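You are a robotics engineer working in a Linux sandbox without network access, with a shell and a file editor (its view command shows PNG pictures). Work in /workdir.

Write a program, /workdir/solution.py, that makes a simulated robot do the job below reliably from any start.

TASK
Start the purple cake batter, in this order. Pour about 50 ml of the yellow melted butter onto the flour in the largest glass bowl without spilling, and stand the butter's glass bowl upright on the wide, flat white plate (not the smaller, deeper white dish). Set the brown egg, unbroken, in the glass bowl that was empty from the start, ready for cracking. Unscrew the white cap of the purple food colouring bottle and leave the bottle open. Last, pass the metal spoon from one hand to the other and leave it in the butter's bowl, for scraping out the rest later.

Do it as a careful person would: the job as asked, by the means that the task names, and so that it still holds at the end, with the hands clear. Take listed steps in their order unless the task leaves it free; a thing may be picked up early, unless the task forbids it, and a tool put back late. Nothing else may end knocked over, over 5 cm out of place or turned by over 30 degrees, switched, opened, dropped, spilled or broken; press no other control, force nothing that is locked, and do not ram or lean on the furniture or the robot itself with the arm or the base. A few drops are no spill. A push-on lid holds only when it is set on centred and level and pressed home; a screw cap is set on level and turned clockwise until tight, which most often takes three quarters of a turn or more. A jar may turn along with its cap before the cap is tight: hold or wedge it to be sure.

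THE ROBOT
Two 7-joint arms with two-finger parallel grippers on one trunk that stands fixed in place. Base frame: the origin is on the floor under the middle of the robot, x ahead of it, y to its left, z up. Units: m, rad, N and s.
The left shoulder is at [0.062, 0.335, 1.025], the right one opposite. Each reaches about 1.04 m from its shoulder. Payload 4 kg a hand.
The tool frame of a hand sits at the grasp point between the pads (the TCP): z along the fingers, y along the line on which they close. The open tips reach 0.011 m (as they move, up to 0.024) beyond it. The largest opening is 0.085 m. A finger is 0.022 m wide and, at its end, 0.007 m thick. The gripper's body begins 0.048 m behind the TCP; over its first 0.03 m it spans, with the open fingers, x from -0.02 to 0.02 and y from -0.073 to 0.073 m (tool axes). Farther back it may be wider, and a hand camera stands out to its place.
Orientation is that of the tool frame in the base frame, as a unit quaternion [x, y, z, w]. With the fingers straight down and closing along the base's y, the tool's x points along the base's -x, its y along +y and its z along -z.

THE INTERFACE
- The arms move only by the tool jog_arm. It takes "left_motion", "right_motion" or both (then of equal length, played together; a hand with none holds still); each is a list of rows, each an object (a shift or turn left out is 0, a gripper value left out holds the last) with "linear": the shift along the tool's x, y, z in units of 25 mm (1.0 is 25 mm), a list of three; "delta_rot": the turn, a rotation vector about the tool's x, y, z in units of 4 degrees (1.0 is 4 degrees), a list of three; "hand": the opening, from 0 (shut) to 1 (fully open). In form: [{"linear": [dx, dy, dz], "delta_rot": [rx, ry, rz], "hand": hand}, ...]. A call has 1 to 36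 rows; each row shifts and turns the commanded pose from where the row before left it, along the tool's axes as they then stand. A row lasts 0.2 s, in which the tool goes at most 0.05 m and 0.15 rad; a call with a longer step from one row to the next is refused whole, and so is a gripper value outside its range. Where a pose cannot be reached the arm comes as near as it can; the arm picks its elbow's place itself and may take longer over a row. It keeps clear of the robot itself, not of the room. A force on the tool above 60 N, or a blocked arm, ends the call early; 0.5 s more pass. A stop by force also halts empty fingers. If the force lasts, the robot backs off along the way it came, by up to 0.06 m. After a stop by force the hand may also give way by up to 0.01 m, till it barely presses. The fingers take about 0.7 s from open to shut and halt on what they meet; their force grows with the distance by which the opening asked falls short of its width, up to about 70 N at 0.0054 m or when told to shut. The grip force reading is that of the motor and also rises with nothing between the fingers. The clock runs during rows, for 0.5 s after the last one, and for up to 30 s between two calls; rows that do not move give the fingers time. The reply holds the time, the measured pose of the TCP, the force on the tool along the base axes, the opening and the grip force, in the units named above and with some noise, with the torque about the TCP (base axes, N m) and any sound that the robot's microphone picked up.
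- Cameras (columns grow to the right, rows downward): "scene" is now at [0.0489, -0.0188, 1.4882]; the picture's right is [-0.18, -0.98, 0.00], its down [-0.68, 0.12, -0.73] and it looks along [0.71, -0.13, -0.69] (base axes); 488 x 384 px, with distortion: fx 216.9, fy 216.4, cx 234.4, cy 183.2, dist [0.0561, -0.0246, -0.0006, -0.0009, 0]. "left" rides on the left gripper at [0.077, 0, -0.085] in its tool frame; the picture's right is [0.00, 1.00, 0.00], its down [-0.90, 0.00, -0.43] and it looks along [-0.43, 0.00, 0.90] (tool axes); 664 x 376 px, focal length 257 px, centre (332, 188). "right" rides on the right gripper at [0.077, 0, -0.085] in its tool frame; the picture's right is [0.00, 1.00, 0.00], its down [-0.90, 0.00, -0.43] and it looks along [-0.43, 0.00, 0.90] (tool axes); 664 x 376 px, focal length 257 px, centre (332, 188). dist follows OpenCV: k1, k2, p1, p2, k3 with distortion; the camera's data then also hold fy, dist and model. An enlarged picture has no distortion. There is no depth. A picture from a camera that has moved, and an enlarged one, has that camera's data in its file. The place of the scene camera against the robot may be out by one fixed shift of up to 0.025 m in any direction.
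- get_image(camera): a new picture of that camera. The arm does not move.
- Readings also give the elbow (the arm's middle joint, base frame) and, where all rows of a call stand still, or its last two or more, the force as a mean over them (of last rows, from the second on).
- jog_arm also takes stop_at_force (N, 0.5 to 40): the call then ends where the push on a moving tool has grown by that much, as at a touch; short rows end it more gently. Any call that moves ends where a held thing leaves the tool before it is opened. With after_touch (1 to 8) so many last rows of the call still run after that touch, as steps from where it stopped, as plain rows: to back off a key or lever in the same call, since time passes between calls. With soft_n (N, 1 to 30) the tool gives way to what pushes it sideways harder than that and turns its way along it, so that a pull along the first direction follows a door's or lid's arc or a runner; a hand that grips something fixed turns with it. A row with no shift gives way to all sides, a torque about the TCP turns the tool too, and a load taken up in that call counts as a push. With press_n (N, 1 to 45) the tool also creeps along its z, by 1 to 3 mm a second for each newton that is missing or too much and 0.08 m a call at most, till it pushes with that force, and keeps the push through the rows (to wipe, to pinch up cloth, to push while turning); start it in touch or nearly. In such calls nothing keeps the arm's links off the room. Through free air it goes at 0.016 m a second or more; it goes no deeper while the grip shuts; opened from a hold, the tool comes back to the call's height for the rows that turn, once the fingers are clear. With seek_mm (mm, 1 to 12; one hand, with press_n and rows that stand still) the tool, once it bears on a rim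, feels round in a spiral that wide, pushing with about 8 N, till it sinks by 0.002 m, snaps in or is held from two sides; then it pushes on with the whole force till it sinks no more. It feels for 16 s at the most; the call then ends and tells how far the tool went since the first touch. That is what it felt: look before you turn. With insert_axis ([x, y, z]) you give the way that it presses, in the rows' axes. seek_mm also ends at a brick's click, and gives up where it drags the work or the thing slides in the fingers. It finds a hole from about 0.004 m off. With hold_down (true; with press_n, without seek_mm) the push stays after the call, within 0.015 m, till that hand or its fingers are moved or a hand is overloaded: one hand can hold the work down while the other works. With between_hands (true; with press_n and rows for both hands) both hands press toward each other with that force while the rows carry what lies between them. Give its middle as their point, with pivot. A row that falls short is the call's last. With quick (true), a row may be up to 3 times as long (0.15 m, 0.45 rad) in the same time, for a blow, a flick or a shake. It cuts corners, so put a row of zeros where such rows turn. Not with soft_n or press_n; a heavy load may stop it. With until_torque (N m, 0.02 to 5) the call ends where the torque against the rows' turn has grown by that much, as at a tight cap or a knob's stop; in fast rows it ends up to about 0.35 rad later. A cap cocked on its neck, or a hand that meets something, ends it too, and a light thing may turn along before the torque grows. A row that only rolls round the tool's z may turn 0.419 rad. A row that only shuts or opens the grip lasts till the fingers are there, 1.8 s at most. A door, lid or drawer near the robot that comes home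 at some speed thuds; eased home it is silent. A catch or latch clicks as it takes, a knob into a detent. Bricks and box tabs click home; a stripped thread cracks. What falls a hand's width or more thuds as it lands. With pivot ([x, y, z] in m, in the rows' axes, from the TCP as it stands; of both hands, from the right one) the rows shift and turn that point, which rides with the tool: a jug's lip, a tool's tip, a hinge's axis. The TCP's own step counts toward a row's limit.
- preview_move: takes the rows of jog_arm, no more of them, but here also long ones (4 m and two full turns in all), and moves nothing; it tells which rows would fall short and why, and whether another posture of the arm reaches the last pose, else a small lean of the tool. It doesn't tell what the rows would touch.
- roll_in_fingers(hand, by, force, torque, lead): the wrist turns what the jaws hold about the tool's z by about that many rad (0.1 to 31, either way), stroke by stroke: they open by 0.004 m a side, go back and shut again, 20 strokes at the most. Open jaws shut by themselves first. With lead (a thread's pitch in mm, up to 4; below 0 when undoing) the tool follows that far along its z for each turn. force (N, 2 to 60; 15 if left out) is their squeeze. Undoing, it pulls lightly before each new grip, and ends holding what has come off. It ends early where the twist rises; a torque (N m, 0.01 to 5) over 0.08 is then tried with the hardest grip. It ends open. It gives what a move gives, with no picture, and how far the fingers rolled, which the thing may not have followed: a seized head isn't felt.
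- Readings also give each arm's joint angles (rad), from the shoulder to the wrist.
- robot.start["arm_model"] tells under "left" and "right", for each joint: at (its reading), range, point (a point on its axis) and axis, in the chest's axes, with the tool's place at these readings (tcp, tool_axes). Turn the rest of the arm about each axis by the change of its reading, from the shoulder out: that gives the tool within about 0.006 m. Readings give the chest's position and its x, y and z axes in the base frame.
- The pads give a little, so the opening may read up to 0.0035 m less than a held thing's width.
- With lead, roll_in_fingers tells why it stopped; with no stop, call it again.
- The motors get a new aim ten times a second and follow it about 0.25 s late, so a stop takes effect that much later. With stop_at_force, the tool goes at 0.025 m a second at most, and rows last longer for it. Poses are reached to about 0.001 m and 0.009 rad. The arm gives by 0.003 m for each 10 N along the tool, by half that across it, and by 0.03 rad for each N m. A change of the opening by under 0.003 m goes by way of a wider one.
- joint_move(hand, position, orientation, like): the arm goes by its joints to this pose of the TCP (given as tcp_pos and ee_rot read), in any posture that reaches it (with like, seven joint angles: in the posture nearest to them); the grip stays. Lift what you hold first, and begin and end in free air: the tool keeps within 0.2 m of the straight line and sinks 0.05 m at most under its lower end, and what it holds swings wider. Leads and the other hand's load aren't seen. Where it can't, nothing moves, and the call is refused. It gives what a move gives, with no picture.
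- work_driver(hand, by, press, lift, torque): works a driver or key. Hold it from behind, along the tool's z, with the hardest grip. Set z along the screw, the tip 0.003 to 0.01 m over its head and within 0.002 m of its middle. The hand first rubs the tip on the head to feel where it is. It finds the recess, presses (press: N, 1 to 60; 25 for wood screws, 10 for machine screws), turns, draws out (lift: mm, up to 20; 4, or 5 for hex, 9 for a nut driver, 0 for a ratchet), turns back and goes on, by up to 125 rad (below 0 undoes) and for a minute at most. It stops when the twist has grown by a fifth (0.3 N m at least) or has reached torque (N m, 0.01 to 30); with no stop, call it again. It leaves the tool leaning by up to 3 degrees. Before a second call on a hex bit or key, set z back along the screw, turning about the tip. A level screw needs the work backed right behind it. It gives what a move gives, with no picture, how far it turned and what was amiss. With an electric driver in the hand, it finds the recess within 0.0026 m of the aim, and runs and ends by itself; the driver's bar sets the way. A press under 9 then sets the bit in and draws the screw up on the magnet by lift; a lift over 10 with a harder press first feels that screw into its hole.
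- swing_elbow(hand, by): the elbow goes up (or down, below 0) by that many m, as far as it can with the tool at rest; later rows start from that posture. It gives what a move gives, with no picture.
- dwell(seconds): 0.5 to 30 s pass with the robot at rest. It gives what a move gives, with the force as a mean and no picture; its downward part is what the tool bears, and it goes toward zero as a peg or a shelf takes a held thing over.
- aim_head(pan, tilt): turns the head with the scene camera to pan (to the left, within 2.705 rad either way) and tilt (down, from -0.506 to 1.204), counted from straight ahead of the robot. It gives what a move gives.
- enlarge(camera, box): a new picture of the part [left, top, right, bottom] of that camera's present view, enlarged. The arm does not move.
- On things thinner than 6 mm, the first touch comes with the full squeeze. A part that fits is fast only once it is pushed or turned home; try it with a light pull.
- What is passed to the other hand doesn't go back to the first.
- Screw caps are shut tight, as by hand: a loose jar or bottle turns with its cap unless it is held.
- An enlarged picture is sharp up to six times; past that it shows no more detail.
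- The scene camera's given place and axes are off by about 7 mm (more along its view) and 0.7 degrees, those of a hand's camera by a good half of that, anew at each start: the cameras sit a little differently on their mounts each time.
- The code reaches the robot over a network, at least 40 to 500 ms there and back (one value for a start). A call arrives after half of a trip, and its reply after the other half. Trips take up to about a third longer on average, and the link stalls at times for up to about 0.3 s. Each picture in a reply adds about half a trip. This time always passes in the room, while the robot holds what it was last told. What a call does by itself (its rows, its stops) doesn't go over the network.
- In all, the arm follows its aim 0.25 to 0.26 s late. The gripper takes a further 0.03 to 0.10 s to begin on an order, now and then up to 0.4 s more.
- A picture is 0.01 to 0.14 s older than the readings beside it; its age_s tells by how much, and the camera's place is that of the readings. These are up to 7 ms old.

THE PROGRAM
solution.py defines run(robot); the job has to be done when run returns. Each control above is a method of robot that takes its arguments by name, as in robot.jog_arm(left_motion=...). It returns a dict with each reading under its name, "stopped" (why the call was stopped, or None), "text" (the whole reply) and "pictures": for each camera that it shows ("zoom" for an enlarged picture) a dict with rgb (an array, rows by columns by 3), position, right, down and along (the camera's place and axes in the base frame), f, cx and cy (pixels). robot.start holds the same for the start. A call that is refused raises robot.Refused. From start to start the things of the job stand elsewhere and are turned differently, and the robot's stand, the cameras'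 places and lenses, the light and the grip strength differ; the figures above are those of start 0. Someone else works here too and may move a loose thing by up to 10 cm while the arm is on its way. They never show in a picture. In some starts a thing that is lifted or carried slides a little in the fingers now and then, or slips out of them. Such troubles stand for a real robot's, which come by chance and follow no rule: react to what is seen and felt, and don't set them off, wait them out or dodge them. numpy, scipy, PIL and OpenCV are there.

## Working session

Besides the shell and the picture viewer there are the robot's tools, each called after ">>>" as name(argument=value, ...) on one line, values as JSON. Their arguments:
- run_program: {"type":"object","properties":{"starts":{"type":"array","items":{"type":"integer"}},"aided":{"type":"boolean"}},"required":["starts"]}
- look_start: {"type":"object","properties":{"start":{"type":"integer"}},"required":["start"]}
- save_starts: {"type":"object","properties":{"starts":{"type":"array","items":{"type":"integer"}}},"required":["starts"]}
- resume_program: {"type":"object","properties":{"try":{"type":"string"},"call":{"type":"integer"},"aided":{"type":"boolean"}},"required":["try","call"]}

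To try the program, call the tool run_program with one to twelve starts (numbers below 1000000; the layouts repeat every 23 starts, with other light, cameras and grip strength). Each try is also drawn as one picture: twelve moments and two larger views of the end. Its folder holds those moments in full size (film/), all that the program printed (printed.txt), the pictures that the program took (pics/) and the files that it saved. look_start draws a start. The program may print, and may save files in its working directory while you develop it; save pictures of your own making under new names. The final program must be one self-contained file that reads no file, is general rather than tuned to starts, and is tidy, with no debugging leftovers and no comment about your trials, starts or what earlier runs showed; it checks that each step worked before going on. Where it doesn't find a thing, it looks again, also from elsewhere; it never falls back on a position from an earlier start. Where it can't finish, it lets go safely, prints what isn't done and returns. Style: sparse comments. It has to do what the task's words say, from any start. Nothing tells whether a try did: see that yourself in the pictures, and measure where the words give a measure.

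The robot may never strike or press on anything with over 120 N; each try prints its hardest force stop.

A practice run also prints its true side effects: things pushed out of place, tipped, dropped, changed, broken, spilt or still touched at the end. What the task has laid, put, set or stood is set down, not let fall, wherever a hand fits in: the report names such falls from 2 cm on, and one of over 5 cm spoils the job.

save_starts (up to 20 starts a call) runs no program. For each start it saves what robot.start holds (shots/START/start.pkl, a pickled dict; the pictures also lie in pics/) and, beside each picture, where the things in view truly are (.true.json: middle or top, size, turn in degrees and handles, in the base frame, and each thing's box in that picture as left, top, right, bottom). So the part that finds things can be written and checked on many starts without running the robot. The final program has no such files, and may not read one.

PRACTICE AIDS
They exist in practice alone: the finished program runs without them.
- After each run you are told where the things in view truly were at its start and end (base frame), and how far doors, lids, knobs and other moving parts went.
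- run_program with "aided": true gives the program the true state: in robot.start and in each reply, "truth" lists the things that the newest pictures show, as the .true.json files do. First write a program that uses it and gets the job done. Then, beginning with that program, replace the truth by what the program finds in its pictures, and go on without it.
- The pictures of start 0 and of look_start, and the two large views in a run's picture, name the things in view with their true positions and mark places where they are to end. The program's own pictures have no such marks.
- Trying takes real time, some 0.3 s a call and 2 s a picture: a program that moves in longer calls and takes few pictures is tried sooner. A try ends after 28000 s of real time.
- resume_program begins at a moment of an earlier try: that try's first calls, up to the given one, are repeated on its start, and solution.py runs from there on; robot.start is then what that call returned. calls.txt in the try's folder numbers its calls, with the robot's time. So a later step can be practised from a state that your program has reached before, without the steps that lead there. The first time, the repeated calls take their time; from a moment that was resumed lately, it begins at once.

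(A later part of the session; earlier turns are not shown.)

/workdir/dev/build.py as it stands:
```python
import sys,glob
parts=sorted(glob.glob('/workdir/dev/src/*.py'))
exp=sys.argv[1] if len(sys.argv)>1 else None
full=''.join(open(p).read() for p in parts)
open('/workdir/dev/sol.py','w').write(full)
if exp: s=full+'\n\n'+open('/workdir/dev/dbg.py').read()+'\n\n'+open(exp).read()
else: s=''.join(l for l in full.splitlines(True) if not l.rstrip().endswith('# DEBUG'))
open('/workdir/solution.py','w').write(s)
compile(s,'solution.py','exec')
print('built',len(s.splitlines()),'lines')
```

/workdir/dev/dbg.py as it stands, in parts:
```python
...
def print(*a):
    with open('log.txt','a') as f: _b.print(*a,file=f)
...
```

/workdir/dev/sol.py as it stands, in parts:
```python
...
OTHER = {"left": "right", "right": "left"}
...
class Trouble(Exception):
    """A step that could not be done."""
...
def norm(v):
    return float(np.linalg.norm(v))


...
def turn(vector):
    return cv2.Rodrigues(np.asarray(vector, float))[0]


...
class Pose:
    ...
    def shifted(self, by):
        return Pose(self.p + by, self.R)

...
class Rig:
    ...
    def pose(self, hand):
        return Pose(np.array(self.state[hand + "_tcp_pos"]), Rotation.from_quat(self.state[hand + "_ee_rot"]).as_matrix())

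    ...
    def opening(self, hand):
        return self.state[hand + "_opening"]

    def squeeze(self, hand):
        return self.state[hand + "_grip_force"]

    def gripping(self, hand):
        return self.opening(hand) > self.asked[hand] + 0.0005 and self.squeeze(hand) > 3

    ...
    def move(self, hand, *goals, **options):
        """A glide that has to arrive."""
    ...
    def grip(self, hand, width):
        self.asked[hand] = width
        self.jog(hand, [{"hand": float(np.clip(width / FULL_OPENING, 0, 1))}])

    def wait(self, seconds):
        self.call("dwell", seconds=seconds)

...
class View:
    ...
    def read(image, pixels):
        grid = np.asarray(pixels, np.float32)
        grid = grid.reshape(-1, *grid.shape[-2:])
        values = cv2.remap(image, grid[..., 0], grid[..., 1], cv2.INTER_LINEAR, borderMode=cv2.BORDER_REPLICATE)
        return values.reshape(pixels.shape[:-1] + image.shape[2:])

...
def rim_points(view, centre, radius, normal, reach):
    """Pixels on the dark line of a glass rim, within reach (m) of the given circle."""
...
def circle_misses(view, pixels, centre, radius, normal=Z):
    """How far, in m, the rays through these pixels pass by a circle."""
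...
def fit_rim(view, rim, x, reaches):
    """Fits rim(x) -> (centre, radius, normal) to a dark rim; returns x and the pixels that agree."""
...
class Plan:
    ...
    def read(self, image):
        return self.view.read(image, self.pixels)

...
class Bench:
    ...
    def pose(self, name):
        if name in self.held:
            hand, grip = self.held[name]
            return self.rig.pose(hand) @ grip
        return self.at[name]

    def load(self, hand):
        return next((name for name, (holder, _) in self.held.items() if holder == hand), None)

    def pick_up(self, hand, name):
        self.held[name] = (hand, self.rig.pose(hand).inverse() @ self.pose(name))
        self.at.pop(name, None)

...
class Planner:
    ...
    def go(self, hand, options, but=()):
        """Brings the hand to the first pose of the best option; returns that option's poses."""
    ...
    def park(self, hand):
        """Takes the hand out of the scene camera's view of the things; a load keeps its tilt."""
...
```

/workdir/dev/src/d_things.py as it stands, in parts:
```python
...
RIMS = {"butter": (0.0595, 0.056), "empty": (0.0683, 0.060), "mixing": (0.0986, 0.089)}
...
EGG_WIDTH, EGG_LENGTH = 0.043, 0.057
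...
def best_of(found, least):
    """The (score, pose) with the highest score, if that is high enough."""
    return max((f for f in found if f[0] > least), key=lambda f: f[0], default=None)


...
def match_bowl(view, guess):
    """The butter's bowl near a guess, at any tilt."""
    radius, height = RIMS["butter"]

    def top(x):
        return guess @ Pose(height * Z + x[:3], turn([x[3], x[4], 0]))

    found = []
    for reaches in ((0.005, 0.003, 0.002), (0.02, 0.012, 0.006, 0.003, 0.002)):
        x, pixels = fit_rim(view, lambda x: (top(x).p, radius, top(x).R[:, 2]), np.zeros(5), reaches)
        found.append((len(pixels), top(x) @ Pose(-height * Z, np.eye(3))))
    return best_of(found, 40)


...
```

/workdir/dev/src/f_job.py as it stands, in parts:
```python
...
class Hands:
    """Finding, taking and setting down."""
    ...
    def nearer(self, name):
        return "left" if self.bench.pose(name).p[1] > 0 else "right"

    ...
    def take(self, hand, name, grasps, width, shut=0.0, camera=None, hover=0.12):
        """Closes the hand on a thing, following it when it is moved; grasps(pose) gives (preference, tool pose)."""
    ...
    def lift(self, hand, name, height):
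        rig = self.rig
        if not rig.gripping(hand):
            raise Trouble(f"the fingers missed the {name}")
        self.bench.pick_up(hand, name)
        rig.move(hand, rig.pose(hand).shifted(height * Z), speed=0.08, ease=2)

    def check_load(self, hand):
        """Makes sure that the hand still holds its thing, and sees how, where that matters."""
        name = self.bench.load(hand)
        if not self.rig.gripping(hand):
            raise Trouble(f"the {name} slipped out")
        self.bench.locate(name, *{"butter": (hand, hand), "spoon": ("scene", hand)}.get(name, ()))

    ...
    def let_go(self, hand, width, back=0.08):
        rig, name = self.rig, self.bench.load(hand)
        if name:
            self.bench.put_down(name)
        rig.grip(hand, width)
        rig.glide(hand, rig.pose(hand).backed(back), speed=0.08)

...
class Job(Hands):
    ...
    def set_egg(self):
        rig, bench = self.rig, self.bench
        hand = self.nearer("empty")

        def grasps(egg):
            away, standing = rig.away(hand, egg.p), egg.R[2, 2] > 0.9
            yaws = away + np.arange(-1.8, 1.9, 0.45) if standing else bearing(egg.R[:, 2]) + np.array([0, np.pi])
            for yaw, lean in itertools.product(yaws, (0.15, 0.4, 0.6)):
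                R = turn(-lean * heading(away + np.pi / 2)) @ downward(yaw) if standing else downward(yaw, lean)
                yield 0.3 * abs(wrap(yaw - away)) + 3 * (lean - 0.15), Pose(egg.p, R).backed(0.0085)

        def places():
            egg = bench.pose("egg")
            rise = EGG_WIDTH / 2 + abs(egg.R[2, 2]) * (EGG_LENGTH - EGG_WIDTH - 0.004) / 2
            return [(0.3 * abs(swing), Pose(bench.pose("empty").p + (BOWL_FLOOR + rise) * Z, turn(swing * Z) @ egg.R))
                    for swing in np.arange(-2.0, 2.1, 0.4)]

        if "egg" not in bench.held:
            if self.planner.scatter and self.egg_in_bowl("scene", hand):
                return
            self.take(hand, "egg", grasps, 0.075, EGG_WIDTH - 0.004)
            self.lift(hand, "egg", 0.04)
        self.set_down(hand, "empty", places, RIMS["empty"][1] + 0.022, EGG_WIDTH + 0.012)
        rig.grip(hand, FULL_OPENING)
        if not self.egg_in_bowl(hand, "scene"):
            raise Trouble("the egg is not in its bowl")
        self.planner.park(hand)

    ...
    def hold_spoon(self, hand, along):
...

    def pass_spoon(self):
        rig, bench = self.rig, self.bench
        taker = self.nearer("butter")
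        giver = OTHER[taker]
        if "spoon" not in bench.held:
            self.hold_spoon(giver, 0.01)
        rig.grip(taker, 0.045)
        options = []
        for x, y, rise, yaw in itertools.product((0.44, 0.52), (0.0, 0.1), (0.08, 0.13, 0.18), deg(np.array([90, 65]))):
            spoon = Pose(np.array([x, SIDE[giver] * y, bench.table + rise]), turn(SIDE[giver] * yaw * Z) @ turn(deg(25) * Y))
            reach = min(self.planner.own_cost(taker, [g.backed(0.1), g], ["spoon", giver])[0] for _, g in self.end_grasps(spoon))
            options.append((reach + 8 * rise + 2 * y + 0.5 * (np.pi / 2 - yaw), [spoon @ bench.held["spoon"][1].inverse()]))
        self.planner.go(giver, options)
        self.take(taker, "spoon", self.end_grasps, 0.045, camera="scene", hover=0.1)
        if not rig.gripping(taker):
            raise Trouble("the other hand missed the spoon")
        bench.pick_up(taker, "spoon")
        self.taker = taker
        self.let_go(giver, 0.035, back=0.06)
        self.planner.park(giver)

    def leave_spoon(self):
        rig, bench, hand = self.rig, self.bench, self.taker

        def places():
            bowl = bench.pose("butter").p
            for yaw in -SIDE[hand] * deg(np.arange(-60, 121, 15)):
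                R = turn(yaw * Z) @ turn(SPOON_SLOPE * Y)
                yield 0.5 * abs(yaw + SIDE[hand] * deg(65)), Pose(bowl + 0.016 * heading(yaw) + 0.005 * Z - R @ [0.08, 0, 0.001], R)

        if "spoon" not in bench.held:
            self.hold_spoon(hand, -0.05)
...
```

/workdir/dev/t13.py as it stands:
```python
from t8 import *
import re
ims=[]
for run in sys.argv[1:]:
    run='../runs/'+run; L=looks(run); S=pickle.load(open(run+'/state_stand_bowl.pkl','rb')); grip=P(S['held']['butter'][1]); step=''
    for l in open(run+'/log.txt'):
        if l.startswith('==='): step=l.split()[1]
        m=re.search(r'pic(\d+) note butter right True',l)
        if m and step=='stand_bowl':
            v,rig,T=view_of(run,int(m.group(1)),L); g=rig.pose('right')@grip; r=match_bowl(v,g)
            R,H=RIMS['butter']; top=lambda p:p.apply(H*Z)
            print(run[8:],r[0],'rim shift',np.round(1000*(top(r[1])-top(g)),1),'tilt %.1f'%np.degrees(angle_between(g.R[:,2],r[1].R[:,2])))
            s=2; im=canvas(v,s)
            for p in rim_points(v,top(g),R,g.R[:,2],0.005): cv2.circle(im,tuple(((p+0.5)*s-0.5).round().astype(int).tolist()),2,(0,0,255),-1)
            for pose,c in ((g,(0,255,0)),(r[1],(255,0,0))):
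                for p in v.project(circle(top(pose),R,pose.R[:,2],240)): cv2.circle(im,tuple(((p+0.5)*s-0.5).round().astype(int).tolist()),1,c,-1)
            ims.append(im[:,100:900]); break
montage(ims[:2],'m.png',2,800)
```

```bash
cd /workdir/dev; cp -r src src_v2; python3 - <<'EOF'
import re
def sub(path,a,b):
    s=open(path).read(); assert s.count(a)==1,(path,a,s.count(a)); open(path,'w').write(s.replace(a,b))
sub('src/d_things.py','''    """The butter's bowl near a guess, at any tilt."""
    radius, height = RIMS["butter"]

    def top(x):
        return guess @ Pose(height * Z + x[:3], turn([x[3], x[4], 0]))

    found = []
    for reaches in ((0.005, 0.003, 0.002), (0.02, 0.012, 0.006, 0.003, 0.002)):
        x, pixels = fit_rim(view, lambda x: (top(x).p, radius, top(x).R[:, 2]), np.zeros(5), reaches)
        found.append((len(pixels), top(x) @ Pose(-height * Z, np.eye(3))))
    return best_of(found, 40)
''','''    """The butter's bowl near a guess, at any tilt; the farther from it, the better it has to fit."""
    radius, height = RIMS["butter"]

    def top(x):
        return guess @ Pose(height * Z + x[:3], turn([x[3], x[4], 0]))

    def rim(x):
        return top(x).p, radius, top(x).R[:, 2]

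    unmoved = np.zeros(5)
    fits = [fit_rim(view, rim, unmoved, reaches) for reaches in ((0.005, 0.003, 0.002), (0.02, 0.012, 0.006, 0.003, 0.002))]
    pixels = rim_points(view, *rim(unmoved), 0.002)
    if len(pixels):
        fits.append((unmoved, pixels[np.abs(circle_misses(view, pixels, *rim(unmoved))) < 0.0009]))
    return best_of([(len(pixels) - min(1500 * norm(x[:3]), 12), top(x) @ Pose(-height * Z, np.eye(3)))
                    for x, pixels in fits if len(pixels) > 40], 0)
''')
sub('src/f_job.py','''            self.take(hand, "egg", grasps, 0.075, EGG_WIDTH - 0.004)
''','''            self.take(hand, "egg", grasps, 0.075, EGG_WIDTH - 0.004)
            if rig.squeeze(hand) < 8:
                rig.grip(hand, EGG_WIDTH - 0.005)
''')
sub('src/f_job.py','''    def pass_spoon(self):
        rig, bench = self.rig, self.bench
        taker = self.nearer("butter")
        giver = OTHER[taker]
        if "spoon" not in bench.held:
            self.hold_spoon(giver, 0.01)
        rig.grip(taker, 0.045)
        options = []
''','''    def present_spoon(self, giver):
        """Holds the spoon out with its handle's end toward the other hand."""
        bench, taker = self.bench, OTHER[giver]
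        self.rig.grip(taker, 0.045)
        self.check_load(giver)
        options = []
''')
sub('src/f_job.py','''        self.planner.go(giver, options)
        self.take(taker, "spoon", self.end_grasps, 0.045, camera="scene", hover=0.1)
        if not rig.gripping(taker):
            raise Trouble("the other hand missed the spoon")
        bench.pick_up(taker, "spoon")
        self.taker = taker
        self.let_go(giver, 0.035, back=0.06)
        self.planner.park(giver)
''','''        self.planner.go(giver, options)
        self.check_load(giver)

    def pass_spoon(self):
        rig, bench = self.rig, self.bench
        taker = self.taker or self.nearer("butter")
        giver = OTHER[taker]
        if not self.taker:
            if "spoon" not in bench.held:
                self.hold_spoon(giver, 0.01)
            self.present_spoon(giver)
            self.take(taker, "spoon", self.end_grasps, 0.045, camera="scene", hover=0.1)
            if not rig.gripping(taker):
                raise Trouble("the other hand missed the spoon")
            bench.pick_up(taker, "spoon")
            self.taker = taker
            self.let_go(giver, 0.035, back=0.06)
        self.planner.park(giver)
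''')
EOF
python3 build.py e0.py; python3 t13.py $(ls ../runs | grep -E '^01[02]_')
```

```text
built 1814 lines
010_start1 65.0 rim shift [0. 0. 0.] tilt 0.0
010_start10 71.0 rim shift [0. 0. 0.] tilt 0.0
010_start11 72.0 rim shift [0. 0. 0.] tilt 0.0
010_start2 72.0 rim shift [0. 0. 0.] tilt 0.0
010_start23 74.23502020663207 rim shift [ 0.3  0.4 -0.1] tilt 0.3
010_start26 67.05529648157145 rim shift [ 0.5 -0.2  0.3] tilt 2.6
010_start4 59.594613809143304 rim shift [-0.  -0.1 -0.9] tilt 1.9
010_start5 68.0 rim shift [0. 0. 0.] tilt 0.0
010_start6 52.0 rim shift [0. 0. 0.] tilt 0.0
010_start7 72.0 rim shift [0. 0. 0.] tilt 0.0
010_start8 56.188438575487076 rim shift [0.2 1.  0.6] tilt 2.5
010_start9 55.842305029197625 rim shift [-0.2  0.7  0.3] tilt 2.3
012_start115010 73.0 rim shift [0. 0. 0.] tilt 0.0
012_start1153 67.84067884001267 rim shift [-0.2  0.5  0.6] tilt 0.7
012_start230011 70.83077292693042 rim shift [-0.1  0.3 -2.1] tilt 0.4
012_start23008 61.0227796846519 rim shift [-0.1  1.3  0. ] tilt 2.6
012_start2304 59.807828744244304 rim shift [0.5 0.6 1.2] tilt 1.9
012_start460 72.0 rim shift [0. 0. 0.] tilt 0.0
012_start46009 56.06442961845764 rim shift [ 0.2 -0.8  2.5] tilt 1.7
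012_start4605 68.0 rim shift [0. 0. 0.] tilt 0.0
012_start6906 62.0 rim shift [0. 0. 0.] tilt 0.0
012_start691 68.32223209456858 rim shift [ 0.3  0.2 -0.3] tilt 0.2
012_start9207 77.0 rim shift [0. 0. 0.] tilt 0.0
012_start922 70.4313854753613 rim shift [0.2 0.1 1. ] tilt 0.8
```

```bash
cd /workdir/dev; python3 - <<'EOF'
def sub(path,a,b):
    s=open(path).read(); assert s.count(a)==1,(path,a,s.count(a)); open(path,'w').write(s.replace(a,b))
sub('src/f_job.py','''    def check_load(self, hand):
        """Makes sure that the hand still holds its thing, and sees how, where that matters."""
        name = self.bench.load(hand)
        if not self.rig.gripping(hand):
            raise Trouble(f"the {name} slipped out")
''','''    def check_grip(self, hand):
        if not self.rig.gripping(hand):
            raise Trouble(f"the {self.bench.load(hand)} slipped out")

    def check_load(self, hand):
        """Makes sure that the hand still holds its thing, and sees how, where that matters."""
        name = self.bench.load(hand)
        self.check_grip(hand)
''')
sub('src/f_job.py','''            if not rig.gripping(hand):
                raise Trouble(f"the {name} slipped out")
            if touched''','''            self.check_grip(hand)
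            if touched''')
sub('src/f_job.py','''        self.rig.grip(taker, 0.045)
        self.check_load(giver)
''','''        self.rig.grip(taker, 0.045)
        self.check_grip(giver)
''')
sub('src/f_job.py','''        self.planner.go(giver, options)
        self.check_load(giver)
''','''        self.planner.go(giver, options)
        self.check_grip(giver)
''')
EOF
cat > e8.py <<'EOF'
# recovery drill: lets things go once, as a slip would
_dropped=set()
def _drop(job,hand,name):
    if name in _dropped: return
    _dropped.add(name); rig=job.rig; w=rig.asked[hand]
    print('DRILL drop',name)
    rig.grip(hand,min(0.085,rig.opening(hand)+0.015)); rig.wait(1); rig.grip(hand,w)
_lift=Hands.lift
def _lift2(self,hand,name,height):
    _lift(self,hand,name,height)
    if name in('butter','egg'): _drop(self,hand,name)
Hands.lift=_lift2
_lay=Job.lay_cap
def _lay2(self,hand):
    if 'cap' not in _dropped:
        self.rig.move(hand,self.rig.pose(hand).shifted(np.array([0.0,0.0,0.0])),speed=0.05)
        _drop(self,hand,'cap')
    _lay(self,hand)
Job.lay_cap=_lay2
_leave=Job.leave_spoon
def _leave2(self):
    _drop(self,self.taker,'spoon'); _leave(self)
Job.leave_spoon=_leave2
EOF
python3 build.py e8.py
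```

```text
built 1839 lines
```

>>> run_program(starts=[46,70,95,120], aided=true)

```text
start 46: the program ran to its end; ended at 438 s after 246 calls; force stops 0; side effects: none; picture: runs/013_start46/film.png
truly, at the start (base frame, m): glass butter bowl middle [0.72, -0.375, 0.878], turned -65.0 degrees; large glass mixing bowl middle [0.823, -0.092, 0.895], turned 104.0 degrees; side plate middle [0.488, -0.359, 0.86], turned -71.0 degrees; egg middle [0.562, 0.322, 0.878], turned -130.0 degrees; spare glass bowl middle [0.664, 0.166, 0.88], turned 97.0 degrees; food colouring bottle middle [0.543, 0.071, 0.898], turned -150.0 degrees; spoon middle [0.42, -0.106, 0.859], turned 4.0 degrees; bottle cap middle [0.543, 0.071, 0.941], turned -150.0 degrees
truly, at the end (base frame, m): glass butter bowl middle [0.488, -0.362, 0.885], turned -62.0 degrees; large glass mixing bowl middle [0.823, -0.092, 0.895], turned 104.0 degrees; side plate middle [0.488, -0.359, 0.86], turned -71.0 degrees; egg middle [0.664, 0.165, 0.875], turned -12.0 degrees; spare glass bowl middle [0.664, 0.166, 0.88], turned 97.0 degrees; food colouring bottle middle [0.542, 0.071, 0.898], turned -152.0 degrees; spoon middle [0.451, -0.396, 0.908], turned 49.0 degrees
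truly, parts that move: kitchen scale tare button slides from 0 (shut) to 2 (open) mm: -0 at the start, -0 to -0 on the way, -0 at the end; fast button slides from 0 (shut) to 3 (open) mm: -0 at the start, -0 to -0 on the way, -0 at the end; slow button slides from 0 (shut) to 3 (open) mm: -0 at the start, -0 to -0 on the way, -0 at the end; kitchen timer dial turns from 0 (shut) to 355 (open) degrees: 0 at the start, 0 to 0 on the way, 0 at the end

start 70: the program ran to its end; ended at 221 s after 129 calls; force stops 0; side effects: none; picture: runs/013_start70/film.png
truly, at the start (base frame, m): glass butter bowl middle [0.733, -0.361, 0.878], turned 156.0 degrees; large glass mixing bowl middle [0.8, 0.001, 0.895], turned -90.0 degrees; side plate middle [0.499, -0.426, 0.86], turned -15.0 degrees; egg middle [0.551, 0.297, 0.878], turned -3.0 degrees; spare glass bowl middle [0.745, 0.395, 0.88], turned -94.0 degrees; food colouring bottle middle [0.649, 0.06, 0.898], turned -38.0 degrees; spoon middle [0.419, -0.093, 0.859], turned -2.0 degrees; bottle cap middle [0.649, 0.06, 0.941], turned -38.0 degrees
truly, at the end (base frame, m): glass butter bowl middle [0.5, -0.428, 0.885], turned 166.0 degrees; large glass mixing bowl middle [0.8, 0.001, 0.895], turned -90.0 degrees; side plate middle [0.499, -0.426, 0.86], turned -15.0 degrees; egg middle [0.649, 0.3, 0.87], turned -138.0 degrees; spare glass bowl middle [0.745, 0.395, 0.88], turned -94.0 degrees; food colouring bottle middle [0.649, 0.06, 0.898], turned -38.0 degrees; spoon middle [0.419, -0.093, 0.859], turned -2.0 degrees
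truly, parts that move: kitchen scale tare button slides from 0 (shut) to 2 (open) mm: -0 at the start, -0 to -0 on the way, -0 at the end; fast button slides from 0 (shut) to 3 (open) mm: -0 at the start, -0 to -0 on the way, -0 at the end; slow button slides from 0 (shut) to 3 (open) mm: -0 at the start, -0 to -0 on the way, -0 at the end; kitchen timer dial turns from 0 (shut) to 355 (open) degrees: 0 at the start, 0 to 0 on the way, 0 at the end

start 95: the program ran to its end; ended at 563 s after 301 calls; force stops 0; side effects: egg broken; spilled 28 ml or g; something was spilt; picture: runs/013_start95/film.png
truly, at the start (base frame, m): glass butter bowl middle [0.74, -0.199, 0.878], turned 48.0 degrees; large glass mixing bowl middle [0.8, 0.001, 0.895], turned -90.0 degrees; side plate middle [0.468, -0.31, 0.86], turned -10.0 degrees; egg middle [0.532, 0.022, 0.878], turned 106.0 degrees; spare glass bowl middle [0.668, 0.344, 0.88], turned 57.0 degrees; food colouring bottle middle [0.566, 0.116, 0.898], turned -168.0 degrees; spoon middle [0.434, -0.051, 0.859], turned -77.0 degrees; bottle cap middle [0.566, 0.116, 0.941], turned -168.0 degrees
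truly, at the end (base frame, m): glass butter bowl middle [0.47, -0.311, 0.885], turned 43.0 degrees; large glass mixing bowl middle [0.8, 0.001, 0.895], turned -90.0 degrees; side plate middle [0.468, -0.31, 0.86], turned -10.0 degrees; spare glass bowl middle [0.668, 0.344, 0.88], turned 57.0 degrees; food colouring bottle middle [0.566, 0.116, 0.898], turned -168.0 degrees; spoon middle [0.434, -0.051, 0.859], turned -77.0 degrees
truly, parts that move: kitchen scale tare button slides from 0 (shut) to 2 (open) mm: -0 at the start, -0 to -0 on the way, -0 at the end; kitchen timer dial turns from 0 (shut) to 355 (open) degrees: 0 at the start, 0 to 0 on the way, 0 at the end; fast button slides from 0 (shut) to 3 (open) mm: -0 at the start, -0 to -0 on the way, -0 at the end; slow button slides from 0 (shut) to 3 (open) mm: -0 at the start, -0 to -0 on the way, -0 at the end

start 120: the program ran to its end; ended at 586 s after 332 calls; force stops 0; side effects: spoon was dropped, not set down; picture: runs/013_start120/film.png
truly, at the start (base frame, m): glass butter bowl middle [0.79, -0.253, 0.878], turned 100.0 degrees; large glass mixing bowl middle [0.794, 0.022, 0.895], turned -9.0 degrees; side plate middle [0.461, -0.428, 0.86], turned 44.0 degrees; egg middle [0.426, 0.432, 0.878], turned -131.0 degrees; spare glass bowl middle [0.613, 0.425, 0.88], turned 145.0 degrees; food colouring bottle middle [0.663, -0.237, 0.898], turned -70.0 degrees; spoon middle [0.57, -0.027, 0.859], turned -124.0 degrees; bottle cap middle [0.663, -0.237, 0.941], turned -70.0 degrees
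truly, at the end (base frame, m): glass butter bowl middle [0.461, -0.43, 0.885], turned 60.0 degrees; large glass mixing bowl middle [0.794, 0.022, 0.895], turned -9.0 degrees; side plate middle [0.461, -0.428, 0.86], turned 44.0 degrees; egg middle [0.611, 0.43, 0.874], turned -159.0 degrees; spare glass bowl middle [0.613, 0.425, 0.88], turned 145.0 degrees; food colouring bottle middle [0.662, -0.239, 0.898], turned -72.0 degrees; spoon middle [0.584, -0.028, 0.859], turned -119.0 degrees
truly, parts that move: kitchen scale tare button slides from 0 (shut) to 2 (open) mm: -0 at the start, -0 to -0 on the way, -0 at the end; fast button slides from 0 (shut) to 3 (open) mm: -0 at the start, -0 to -0 on the way, -0 at the end; slow button slides from 0 (shut) to 3 (open) mm: -0 at the start, -0 to -0 on the way, -0 at the end; kitchen timer dial turns from 0 (shut) to 355 (open) degrees: 0 at the start, 0 to 0 on the way, 0 at the end
```

```bash
cd /workdir; for r in runs/013_*; do echo "##### $r"; grep -E "^(===|Trying|DRILL|Not done|All done|The |FIRST|BUTTER|   text)|note egg|False" $r/log.txt | cut -c1-190; done
```

```text
##### runs/013_start120
=== survey t=0.0 call 0 00:54:55
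  t=66.2 pic28 note egg scene True at [0.4251 0.4321 0.8779] yaw 0 tilt 0.0 ERR [-0.9  0.1 -0.1] true [0.426, 0.432, 0.878] yaw -131.0 tilt 0
=== pour_butter t=66.2 call 28 00:56:31
FIRST 80.79693935527496
DRILL drop butter
Trying to pour the butter: the butter slipped out
=== recover t=106.4 call 42 00:57:10
=== pour_butter t=110.5 call 45 00:57:14
FIRST 80.79693935527496
BUTTER 80.79693935527496
BUTTER 30.07481068714111
=== stand_bowl t=156.8 call 75 01:00:29
=== set_egg t=176.9 call 86 01:00:57
  t=178.0 pic88 note egg scene True at [0.4252 0.432  0.8779] yaw 0 tilt 0.0 ERR [-0.8  0.  -0.1] true [0.426, 0.432, 0.878] yaw -131.0 tilt 0
  t=181.5 pic90 note egg left True at [0.4258 0.4325 0.8779] yaw 0 tilt 0.0 ERR [-0.2  0.5 -0.1] true [0.426, 0.432, 0.878] yaw -131.0 tilt 0
  t=183.7 pic92 note egg left True at [0.4258 0.4324 0.8779] yaw 0 tilt 0.0 ERR [-0.2  0.4 -0.1] true [0.426, 0.432, 0.878] yaw -131.0 tilt 0
  t=188.2 pic94 note egg left True at [0.4261 0.4324 0.8779] yaw 0 tilt 0.0 ERR [ 0.1  0.4 -0.1] true [0.426, 0.432, 0.878] yaw -131.0 tilt 0
DRILL drop egg
Trying to set the egg in the empty bowl: the egg slipped out
=== recover t=199.4 call 101 01:01:21
=== set_egg t=203.5 call 104 01:01:26
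  t=203.5 pic106 note egg scene True at [0.4271 0.4713 0.8714] yaw 0 tilt 90.0 ERR [-0.9 -0.7  1.4] true [0.428, 0.472, 0.87] yaw -159.0 tilt 104
  t=205.8 pic108 note egg scene True at [0.4271 0.4712 0.8714] yaw 0 tilt 90.0 ERR [-0.9 -0.8  1.4] true [0.428, 0.472, 0.87] yaw -159.0 tilt 104
  t=208.6 pic110 note egg left True at [0.4279 0.472  0.8714] yaw 0 tilt 90.0 ERR [-0.1 -0.   1.4] true [0.428, 0.472, 0.87] yaw -159.0 tilt 104
  t=211.2 pic112 note egg left True at [0.4277 0.4717 0.8714] yaw 0 tilt 90.0 ERR [-0.3 -0.3  1.4] true [0.428, 0.472, 0.87] yaw -159.0 tilt 104
  t=215.3 pic114 note egg left True at [0.4274 0.471  0.8714] yaw 0 tilt 90.0 ERR [-0.6 -1.   1.4] true [0.428, 0.472, 0.87] yaw -159.0 tilt 104
  t=235.6 pic127 note egg left True at [0.6107 0.4302 0.8714] yaw 0 tilt 90.0 ERR [-0.3  0.2 -2.6] true [0.611, 0.43, 0.874] yaw -159.0 tilt 104
=== open_bottle t=241.1 call 129 01:02:13
DRILL drop cap
=== lay_cap t=304.2 call 160 01:03:58
Trying to open the bottle: the right hand did not arrive: stopped in row 3 (right hand): the held thing left the tool; the commanded pose is now the measured one
=== recover t=306.6 call 161 01:04:04
=== open_bottle t=312.6 call 165 01:04:11
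=== pass_spoon t=323.2 call 169 01:04:27
Trying to pass the spoon: the spoon could not be taken
=== recover t=390.0 call 211 01:05:38
=== pass_spoon t=394.1 call 214 01:05:41
  t=420.5 pic235 note spoon left False true [0.568, -0.026, 0.859] yaw -124.0 tilt 17
TAKE spoon 0.06 False 0.0 0.0
  t=436.1 pic246 note spoon left False true [0.568, -0.026, 0.859] yaw -124.0 tilt 17
TAKE spoon 0 False 0.0 0.0
Trying to pass the spoon: the left hand did not arrive: stopped in row 8 (left hand): the held thing left the tool; the commanded pose is now the measured one
=== recover t=444.1 call 250 01:06:41
=== pass_spoon t=448.2 call 253 01:06:45
Trying to pass the spoon: the spoon could not be taken
=== recover t=506.8 call 289 01:07:43
=== pass_spoon t=510.9 call 292 01:07:47
Trying to pass the spoon: the spoon could not be taken
=== recover t=577.2 call 328 01:08:55
=== give_up t=581.4 call 331 01:08:59
Not done: pass the spoon; leave the spoon in the butter's bowl
##### runs/013_start46
=== survey t=0.0 call 0 00:54:58
  t=55.7 pic24 note egg scene True at [0.5608 0.3221 0.8777] yaw 0 tilt 0.0 ERR [-1.2  0.1 -0.3] true [0.562, 0.322, 0.878] yaw -130.0 tilt 0
=== pour_butter t=55.7 call 24 00:56:34
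FIRST 80.79693935527496
DRILL drop butter
Trying to pour the butter: the butter slipped out
=== recover t=91.9 call 39 00:57:10
=== pour_butter t=95.6 call 42 00:57:14
FIRST 80.79693935527496
BUTTER 80.79693935527496
  t=116.5 pic61 note mixing scene False true [0.823, -0.092, 0.895] yaw 104.0 tilt 0
  t=116.5 pic62 note mixing right False true [0.823, -0.092, 0.895] yaw 104.0 tilt 0
BUTTER 32.76178733776626
=== stand_bowl t=153.9 call 77 01:00:54
=== set_egg t=169.7 call 88 01:01:16
  t=170.7 pic90 note egg scene True at [0.5612 0.3228 0.8777] yaw 0 tilt 0.0 ERR [-0.8  0.8 -0.3] true [0.562, 0.322, 0.878] yaw -130.0 tilt 0
  t=173.8 pic92 note egg left True at [0.5615 0.3225 0.8777] yaw 0 tilt 0.0 ERR [-0.5  0.5 -0.3] true [0.562, 0.322, 0.878] yaw -130.0 tilt 0
  t=175.5 pic94 note egg left True at [0.5616 0.3223 0.8777] yaw 0 tilt 0.0 ERR [-0.4  0.3 -0.3] true [0.562, 0.322, 0.878] yaw -130.0 tilt 0
  t=178.9 pic96 note egg left True at [0.5617 0.3222 0.8777] yaw 0 tilt 0.0 ERR [-0.3  0.2 -0.3] true [0.562, 0.322, 0.878] yaw -130.0 tilt 0
DRILL drop egg
Trying to set the egg in the empty bowl: the egg slipped out
=== recover t=188.9 call 103 01:01:41
=== set_egg t=192.6 call 106 01:01:44
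  t=192.6 pic108 note egg scene True at [0.518  0.324  0.8712] yaw 0 tilt 90.0 ERR [-1.   1.   1.2] true [0.519, 0.323, 0.87] yaw -81.0 tilt 89
  t=194.6 pic110 note egg scene True at [0.5179 0.324  0.8712] yaw 0 tilt 90.0 ERR [-1.1  1.   1.2] true [0.519, 0.323, 0.87] yaw -81.0 tilt 89
  t=197.2 pic112 note egg left True at [0.5188 0.3241 0.8712] yaw 0 tilt 90.0 ERR [-0.2  1.1  1.2] true [0.519, 0.323, 0.87] yaw -81.0 tilt 89
  t=199.2 pic114 note egg left True at [0.5186 0.3239 0.8712] yaw 0 tilt 90.0 ERR [-0.4  0.9  1.2] true [0.519, 0.323, 0.87] yaw -81.0 tilt 89
  t=202.7 pic116 note egg left True at [0.5185 0.3243 0.8712] yaw 0 tilt 90.0 ERR [-0.5  1.3  1.2] true [0.519, 0.323, 0.87] yaw -81.0 tilt 89
  t=221.2 pic129 note egg left True at [0.6635 0.1647 0.8712] yaw 0 tilt 90.0 ERR [-0.5 -0.3 -3.8] true [0.664, 0.165, 0.875] yaw -12.0 tilt 89
=== open_bottle t=226.6 call 130 01:02:33
DRILL drop cap
=== lay_cap t=283.2 call 160 01:04:01
Trying to open the bottle: the cap slipped out
=== recover t=287.8 call 161 01:04:11
=== open_bottle t=293.6 call 165 01:04:20
=== lay_cap t=351.5 call 194 01:05:38
=== pass_spoon t=374.1 call 205 01:06:09
DRILL drop spoon
=== leave_spoon t=417.7 call 234 01:07:09
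All done.
##### runs/013_start70
=== survey t=0.0 call 0 00:54:58
  t=57.3 pic24 note egg scene True at [0.5516 0.2983 0.8782] yaw 0 tilt 0.0 ERR [0.6 1.3 0.2] true [0.551, 0.297, 0.878] yaw -3.0 tilt 0
=== pour_butter t=57.3 call 24 00:56:33
FIRST 80.79693935527496
DRILL drop butter
Trying to pour the butter: the butter slipped out
=== recover t=94.4 call 38 00:57:11
=== pour_butter t=98.3 call 41 00:57:14
FIRST 80.79693935527496
BUTTER 80.79693935527496
BUTTER 31.406786429940418
=== stand_bowl t=144.5 call 70 01:00:38
=== set_egg t=161.5 call 81 01:01:01
  t=162.6 pic83 note egg scene True at [0.5517 0.2984 0.8782] yaw 0 tilt 0.0 ERR [0.7 1.4 0.2] true [0.551, 0.297, 0.878] yaw -3.0 tilt 0
  t=165.7 pic85 note egg left True at [0.552  0.2975 0.8782] yaw 0 tilt 0.0 ERR [1.  0.5 0.2] true [0.551, 0.297, 0.878] yaw -3.0 tilt 0
  t=167.6 pic87 note egg left True at [0.5521 0.2974 0.8782] yaw 0 tilt 0.0 ERR [1.1 0.4 0.2] true [0.551, 0.297, 0.878] yaw -3.0 tilt 0
  t=171.1 pic89 note egg left True at [0.5525 0.2971 0.8782] yaw 0 tilt 0.0 ERR [1.5 0.1 0.2] true [0.551, 0.297, 0.878] yaw -3.0 tilt 0
DRILL drop egg
  t=178.7 pic95 note empty scene False true [0.745, 0.395, 0.88] yaw -94.0 tilt 0
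Trying to set the egg in the empty bowl: the egg slipped out
=== recover t=182.2 call 96 01:01:25
=== set_egg t=186.2 call 99 01:01:30
  t=186.2 pic101 note egg scene True at [0.6479 0.3008 0.8717] yaw 0 tilt 90.0 ERR [-1.1  0.8  1.7] true [0.649, 0.3, 0.87] yaw -138.0 tilt 98
  t=188.2 pic103 note egg scene True at [0.6479 0.3008 0.8717] yaw 0 tilt 90.0 ERR [-1.1  0.8  1.7] true [0.649, 0.3, 0.87] yaw -138.0 tilt 98
  t=192.9 pic105 note egg left True at [0.6496 0.3016 0.8717] yaw 0 tilt 90.0 ERR [0.6 1.6 1.7] true [0.649, 0.3, 0.87] yaw -138.0 tilt 98
   text 106 ['left hand out of reach, approached as far as the arm can: row 2 (row 2: joint 6 at its end (1 is at the shoulder); short by 0.003 m and 0.052 rad)']
Trying to set the egg in the empty bowl: the left hand did not arrive: it fell short
=== recover t=194.5 call 106 01:01:41
   text 108 ['left hand out of reach, approached as far as the arm can: row 2 (row 2: joint 6 at its end (1 is at the shoulder); short by 0.016 m and 0.0 rad)']
=== set_egg t=197.6 call 109 01:01:45
  t=197.6 pic110 note empty scene False true [0.745, 0.395, 0.88] yaw -94.0 tilt 0
  t=197.6 pic112 note egg scene True at [0.6478 0.3008 0.8717] yaw 0 tilt 90.0 ERR [-1.2  0.8  1.7] true [0.649, 0.3, 0.87] yaw -138.0 tilt 98
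  t=199.9 pic114 note egg scene True at [0.6477 0.3005 0.8717] yaw 0 tilt 90.0 ERR [-1.3  0.5  1.7] true [0.649, 0.3, 0.87] yaw -138.0 tilt 98
   text 115 ['left hand out of reach, approached as far as the arm can: row 3 (row 3: joint 6 at its end (1 is at the shoulder); short by 0.018 m and 0.017 rad)']
Trying to set the egg in the empty bowl: the left hand did not arrive: it fell short
=== recover t=202.4 call 115 01:01:53
=== set_egg t=204.3 call 117 01:01:55
  t=204.3 pic118 note empty scene False true [0.745, 0.395, 0.88] yaw -94.0 tilt 0
  t=204.3 pic120 note egg scene True at [0.6479 0.3009 0.8717] yaw 0 tilt 90.0 ERR [-1.1  0.9  1.7] true [0.649, 0.3, 0.87] yaw -138.0 tilt 98
  t=206.7 pic122 note egg scene True at [0.6479 0.3009 0.8717] yaw 0 tilt 90.0 ERR [-1.1  0.9  1.7] true [0.649, 0.3, 0.87] yaw -138.0 tilt 98
   text 123 ['left hand out of reach, approached as far as the arm can: row 2 (row 2: joint 6 at its end (1 is at the shoulder); short by 0.011 m and 0.0 rad)']
   text 124 ['left hand out of reach, approached as far as the arm can: row 2 (row 2: joint 6 at its end (1 is at the shoulder); short by 0.011 m and 0.017 rad)']
Trying to set the egg in the empty bowl: the left hand did not arrive: it fell short
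=== recover t=209.2 call 124 01:02:02
=== give_up t=211.0 call 126 01:02:04
Not done: set the egg in the empty bowl; open the bottle; pass the spoon; leave the spoon in the butter's bowl
##### runs/013_start95
=== survey t=0.0 call 0 00:54:58
  t=67.5 pic26 note egg scene True at [0.5324 0.0218 0.8785] yaw 0 tilt 0.0 ERR [ 0.4 -0.2  0.5] true [0.532, 0.022, 0.878] yaw 106.0 tilt 0
=== pour_butter t=67.5 call 26 00:56:38
FIRST 79.01453987163289
DRILL drop butter
Trying to pour the butter: the butter slipped out
=== recover t=109.2 call 40 00:57:20
=== pour_butter t=113.7 call 43 00:57:24
FIRST 79.01453987163289
BUTTER 79.01453987163289
BUTTER 28.76566279824154
=== stand_bowl t=160.7 call 71 01:00:41
=== set_egg t=180.8 call 81 01:01:07
  t=182.0 pic83 note egg scene True at [0.5323 0.0222 0.8785] yaw 0 tilt 0.0 ERR [0.3 0.2 0.5] true [0.532, 0.022, 0.878] yaw 106.0 tilt 0
  t=187.4 pic85 note egg left True at [0.5326 0.0211 0.8785] yaw 0 tilt 0.0 ERR [ 0.6 -0.9  0.5] true [0.532, 0.022, 0.878] yaw 106.0 tilt 0
  t=189.8 pic87 note egg left True at [0.5327 0.0204 0.8785] yaw 0 tilt 0.0 ERR [ 0.7 -1.6  0.5] true [0.532, 0.022, 0.878] yaw 106.0 tilt 0
  t=193.7 pic89 note egg left True at [0.5331 0.0203 0.8785] yaw 0 tilt 0.0 ERR [ 1.1 -1.7  0.5] true [0.532, 0.022, 0.878] yaw 106.0 tilt 0
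DRILL drop egg
   text 92 ['heard: crash']
Trying to set the egg in the empty bowl: the egg slipped out
=== recover t=209.4 call 96 01:01:48
=== set_egg t=214.0 call 99 01:01:53
  t=214.0 pic101 note egg scene False true [5.801, 0.001, -59.972] yaw 102.0 tilt 6
  t=214.0 pic102 note egg left False true [5.801, 0.001, -59.972] yaw 102.0 tilt 6
  t=219.4 pic104 note egg scene False true [5.801, 0.001, -59.972] yaw 102.0 tilt 6
  t=219.4 pic107 note egg scene False true [5.801, 0.001, -59.972] yaw 102.0 tilt 6
  t=226.3 pic109 note egg left False true [5.801, 0.001, -59.972] yaw 102.0 tilt 6
  t=229.3 pic111 note egg left False true [5.801, 0.001, -59.972] yaw 102.0 tilt 6
  t=232.9 pic113 note egg left False true [5.801, 0.001, -59.972] yaw 102.0 tilt 6
  t=236.0 pic115 note egg left False true [5.801, 0.001, -59.972] yaw 102.0 tilt 6
  t=243.7 pic118 note egg right False true [5.801, 0.001, -59.972] yaw 102.0 tilt 6
  t=246.3 pic120 note egg right False true [5.801, 0.001, -59.972] yaw 102.0 tilt 6
  t=249.7 pic122 note egg right False true [5.801, 0.001, -59.972] yaw 102.0 tilt 6
  t=252.4 pic124 note egg right False true [5.801, 0.001, -59.972] yaw 102.0 tilt 6
Trying to set the egg in the empty bowl: the egg is not to be seen
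=== recover t=255.0 call 125 01:02:48
=== set_egg t=257.6 call 127 01:02:51
  t=257.6 pic129 note egg scene False true [5.801, 0.001, -59.972] yaw 102.0 tilt 6
  t=257.6 pic130 note egg left False true [5.801, 0.001, -59.972] yaw 102.0 tilt 6
  t=257.6 pic131 note egg scene False true [5.801, 0.001, -59.972] yaw 102.0 tilt 6
  t=257.6 pic134 note egg scene False true [5.801, 0.001, -59.972] yaw 102.0 tilt 6
  t=266.5 pic136 note egg left False true [5.801, 0.001, -59.972] yaw 102.0 tilt 6
  t=270.2 pic138 note egg left False true [5.801, 0.001, -59.972] yaw 102.0 tilt 6
  t=273.8 pic140 note egg left False true [5.801, 0.001, -59.972] yaw 102.0 tilt 6
  t=277.8 pic142 note egg left False true [5.801, 0.001, -59.972] yaw 102.0 tilt 6
  t=284.2 pic145 note egg right False true [5.801, 0.001, -59.972] yaw 102.0 tilt 6
  t=287.1 pic147 note egg right False true [5.801, 0.001, -59.972] yaw 102.0 tilt 6
  t=290.7 pic149 note egg right False true [5.801, 0.001, -59.972] yaw 102.0 tilt 6
  t=293.3 pic151 note egg right False true [5.801, 0.001, -59.972] yaw 102.0 tilt 6
Trying to set the egg in the empty bowl: the egg is not to be seen
=== recover t=295.9 call 152 01:03:48
=== set_egg t=297.9 call 154 01:03:51
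  t=297.9 pic156 note egg scene False true [5.801, 0.001, -59.972] yaw 102.0 tilt 6
  t=297.9 pic157 note egg left False true [5.801, 0.001, -59.972] yaw 102.0 tilt 6
  t=297.9 pic158 note egg scene False true [5.801, 0.001, -59.972] yaw 102.0 tilt 6
  t=297.9 pic161 note egg scene False true [5.801, 0.001, -59.972] yaw 102.0 tilt 6
  t=306.9 pic163 note egg left False true [5.801, 0.001, -59.972] yaw 102.0 tilt 6
  t=310.6 pic165 note egg left False true [5.801, 0.001, -59.972] yaw 102.0 tilt 6
  t=314.3 pic167 note egg left False true [5.801, 0.001, -59.972] yaw 102.0 tilt 6
  t=317.7 pic169 note egg left False true [5.801, 0.001, -59.972] yaw 102.0 tilt 6
  t=325.1 pic172 note egg right False true [5.801, 0.001, -59.972] yaw 102.0 tilt 6
  t=328.3 pic174 note egg right True at [0.5378 0.0432 0.872 ] yaw 0 tilt 90.0 ERR [-5263.2    42.2 60844. ] true [5.801, 0.001, -59.972] yaw 102.0 tilt 6
  t=334.7 pic177 note egg scene False true [5.801, 0.001, -59.972] yaw 102.0 tilt 6
  t=334.7 pic178 note egg left False true [5.801, 0.001, -59.972] yaw 102.0 tilt 6
  t=334.7 pic179 note egg scene False true [5.801, 0.001, -59.972] yaw 102.0 tilt 6
  t=334.7 pic182 note egg scene False true [5.801, 0.001, -59.972] yaw 102.0 tilt 6
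  t=343.6 pic184 note egg left False true [5.801, 0.001, -59.972] yaw 102.0 tilt 6
  t=346.9 pic186 note egg left False true [5.801, 0.001, -59.972] yaw 102.0 tilt 6
  t=350.5 pic188 note egg left False true [5.801, 0.001, -59.972] yaw 102.0 tilt 6
  t=353.6 pic190 note egg left False true [5.801, 0.001, -59.972] yaw 102.0 tilt 6
  t=361.1 pic193 note egg right True at [0.5359 0.0371 0.8785] yaw 0 tilt 0.0 ERR [-5265.1    36.1 60850.5] true [5.801, 0.001, -59.972] yaw 102.0 tilt 6
  t=370.1 pic196 note egg left False true [5.801, 0.001, -59.972] yaw 102.0 tilt 6
TAKE egg 0.12 False 0.0 0.0
  t=370.1 pic197 note egg scene False true [5.801, 0.001, -59.972] yaw 102.0 tilt 6
  t=373.0 pic199 note egg left False true [5.801, 0.001, -59.972] yaw 102.0 tilt 6
  t=373.0 pic200 note egg scene False true [5.801, 0.001, -59.972] yaw 102.0 tilt 6
  t=379.8 pic202 note egg scene False true [5.801, 0.001, -59.972] yaw 102.0 tilt 6
  t=379.8 pic205 note egg scene False true [5.801, 0.001, -59.972] yaw 102.0 tilt 6
  t=388.2 pic208 note egg left False true [5.801, 0.001, -59.972] yaw 102.0 tilt 6
  t=391.9 pic210 note egg left False true [5.801, 0.001, -59.972] yaw 102.0 tilt 6
  t=396.2 pic212 note egg left False true [5.801, 0.001, -59.972] yaw 102.0 tilt 6
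  t=399.4 pic214 note egg left False true [5.801, 0.001, -59.972] yaw 102.0 tilt 6
  t=405.8 pic217 note egg right True at [0.5356 0.0369 0.8785] yaw 0 tilt 0.0 ERR [-5265.4    35.9 60850.5] true [5.801, 0.001, -59.972] yaw 102.0 tilt 6
  t=414.8 pic220 note egg left False true [5.801, 0.001, -59.972] yaw 102.0 tilt 6
TAKE egg 0.12 False 0.0 0.0
  t=414.8 pic221 note egg scene False true [5.801, 0.001, -59.972] yaw 102.0 tilt 6
  t=418.5 pic223 note egg left False true [5.801, 0.001, -59.972] yaw 102.0 tilt 6
  t=418.5 pic224 note egg scene False true [5.801, 0.001, -59.972] yaw 102.0 tilt 6
  t=424.4 pic226 note egg scene False true [5.801, 0.001, -59.972] yaw 102.0 tilt 6
  t=424.4 pic229 note egg scene False true [5.801, 0.001, -59.972] yaw 102.0 tilt 6
  t=430.9 pic231 note egg left False true [5.801, 0.001, -59.972] yaw 102.0 tilt 6
  t=434.6 pic233 note egg left False true [5.801, 0.001, -59.972] yaw 102.0 tilt 6
  t=438.3 pic235 note egg left False true [5.801, 0.001, -59.972] yaw 102.0 tilt 6
  t=441.2 pic237 note egg left False true [5.801, 0.001, -59.972] yaw 102.0 tilt 6
  t=447.9 pic240 note egg right True at [0.5359 0.0372 0.8785] yaw 0 tilt 0.0 ERR [-5265.1    36.2 60850.5] true [5.801, 0.001, -59.972] yaw 102.0 tilt 6
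  t=456.9 pic243 note egg left False true [5.801, 0.001, -59.972] yaw 102.0 tilt 6
TAKE egg 0.12 False 0.0 0.0
  t=456.9 pic244 note egg scene False true [5.801, 0.001, -59.972] yaw 102.0 tilt 6
  t=460.6 pic246 note egg left False true [5.801, 0.001, -59.972] yaw 102.0 tilt 6
  t=460.6 pic247 note egg scene False true [5.801, 0.001, -59.972] yaw 102.0 tilt 6
  t=467.7 pic250 note egg scene False true [5.801, 0.001, -59.972] yaw 102.0 tilt 6
  t=467.7 pic253 note egg scene False true [5.801, 0.001, -59.972] yaw 102.0 tilt 6
  t=474.2 pic255 note egg left False true [5.801, 0.001, -59.972] yaw 102.0 tilt 6
  t=478.1 pic257 note egg left False true [5.801, 0.001, -59.972] yaw 102.0 tilt 6
  t=481.8 pic259 note egg left False true [5.801, 0.001, -59.972] yaw 102.0 tilt 6
  t=485.1 pic261 note egg left False true [5.801, 0.001, -59.972] yaw 102.0 tilt 6
  t=491.6 pic264 note egg right True at [0.5368 0.0377 0.8785] yaw 0 tilt 0.0 ERR [-5264.2    36.7 60850.5] true [5.801, 0.001, -59.972] yaw 102.0 tilt 6
  t=501.3 pic267 note egg left False true [5.801, 0.001, -59.972] yaw 102.0 tilt 6
TAKE egg 0.12 False 0.0 0.0
  t=501.3 pic268 note egg scene False true [5.801, 0.001, -59.972] yaw 102.0 tilt 6
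  t=504.1 pic270 note egg left False true [5.801, 0.001, -59.972] yaw 102.0 tilt 6
  t=504.1 pic271 note egg scene False true [5.801, 0.001, -59.972] yaw 102.0 tilt 6
  t=511.0 pic273 note egg scene False true [5.801, 0.001, -59.972] yaw 102.0 tilt 6
  t=511.0 pic276 note egg scene False true [5.801, 0.001, -59.972] yaw 102.0 tilt 6
  t=517.2 pic278 note egg left False true [5.801, 0.001, -59.972] yaw 102.0 tilt 6
  t=520.5 pic280 note egg left False true [5.801, 0.001, -59.972] yaw 102.0 tilt 6
  t=524.0 pic282 note egg left False true [5.801, 0.001, -59.972] yaw 102.0 tilt 6
  t=527.2 pic284 note egg left False true [5.801, 0.001, -59.972] yaw 102.0 tilt 6
  t=533.9 pic287 note egg right False true [5.801, 0.001, -59.972] yaw 102.0 tilt 6
  t=536.7 pic289 note egg right False true [5.801, 0.001, -59.972] yaw 102.0 tilt 6
  t=540.1 pic291 note egg right True at [0.5388 0.0338 0.8785] yaw 0 tilt 0.0 ERR [-5262.2    32.8 60850.5] true [5.801, 0.001, -59.972] yaw 102.0 tilt 6
  t=550.3 pic295 note egg left False true [5.801, 0.001, -59.972] yaw 102.0 tilt 6
TAKE egg 0.12 False 0.0 0.0
  t=550.3 pic296 note egg scene False true [5.801, 0.001, -59.972] yaw 102.0 tilt 6
Trying to set the egg in the empty bowl: the egg could not be taken
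=== recover t=552.9 call 297 01:09:08
=== give_up t=557.2 call 300 01:09:11
Not done: set the egg in the empty bowl; open the bottle; pass the spoon; leave the spoon in the butter's bowl
```

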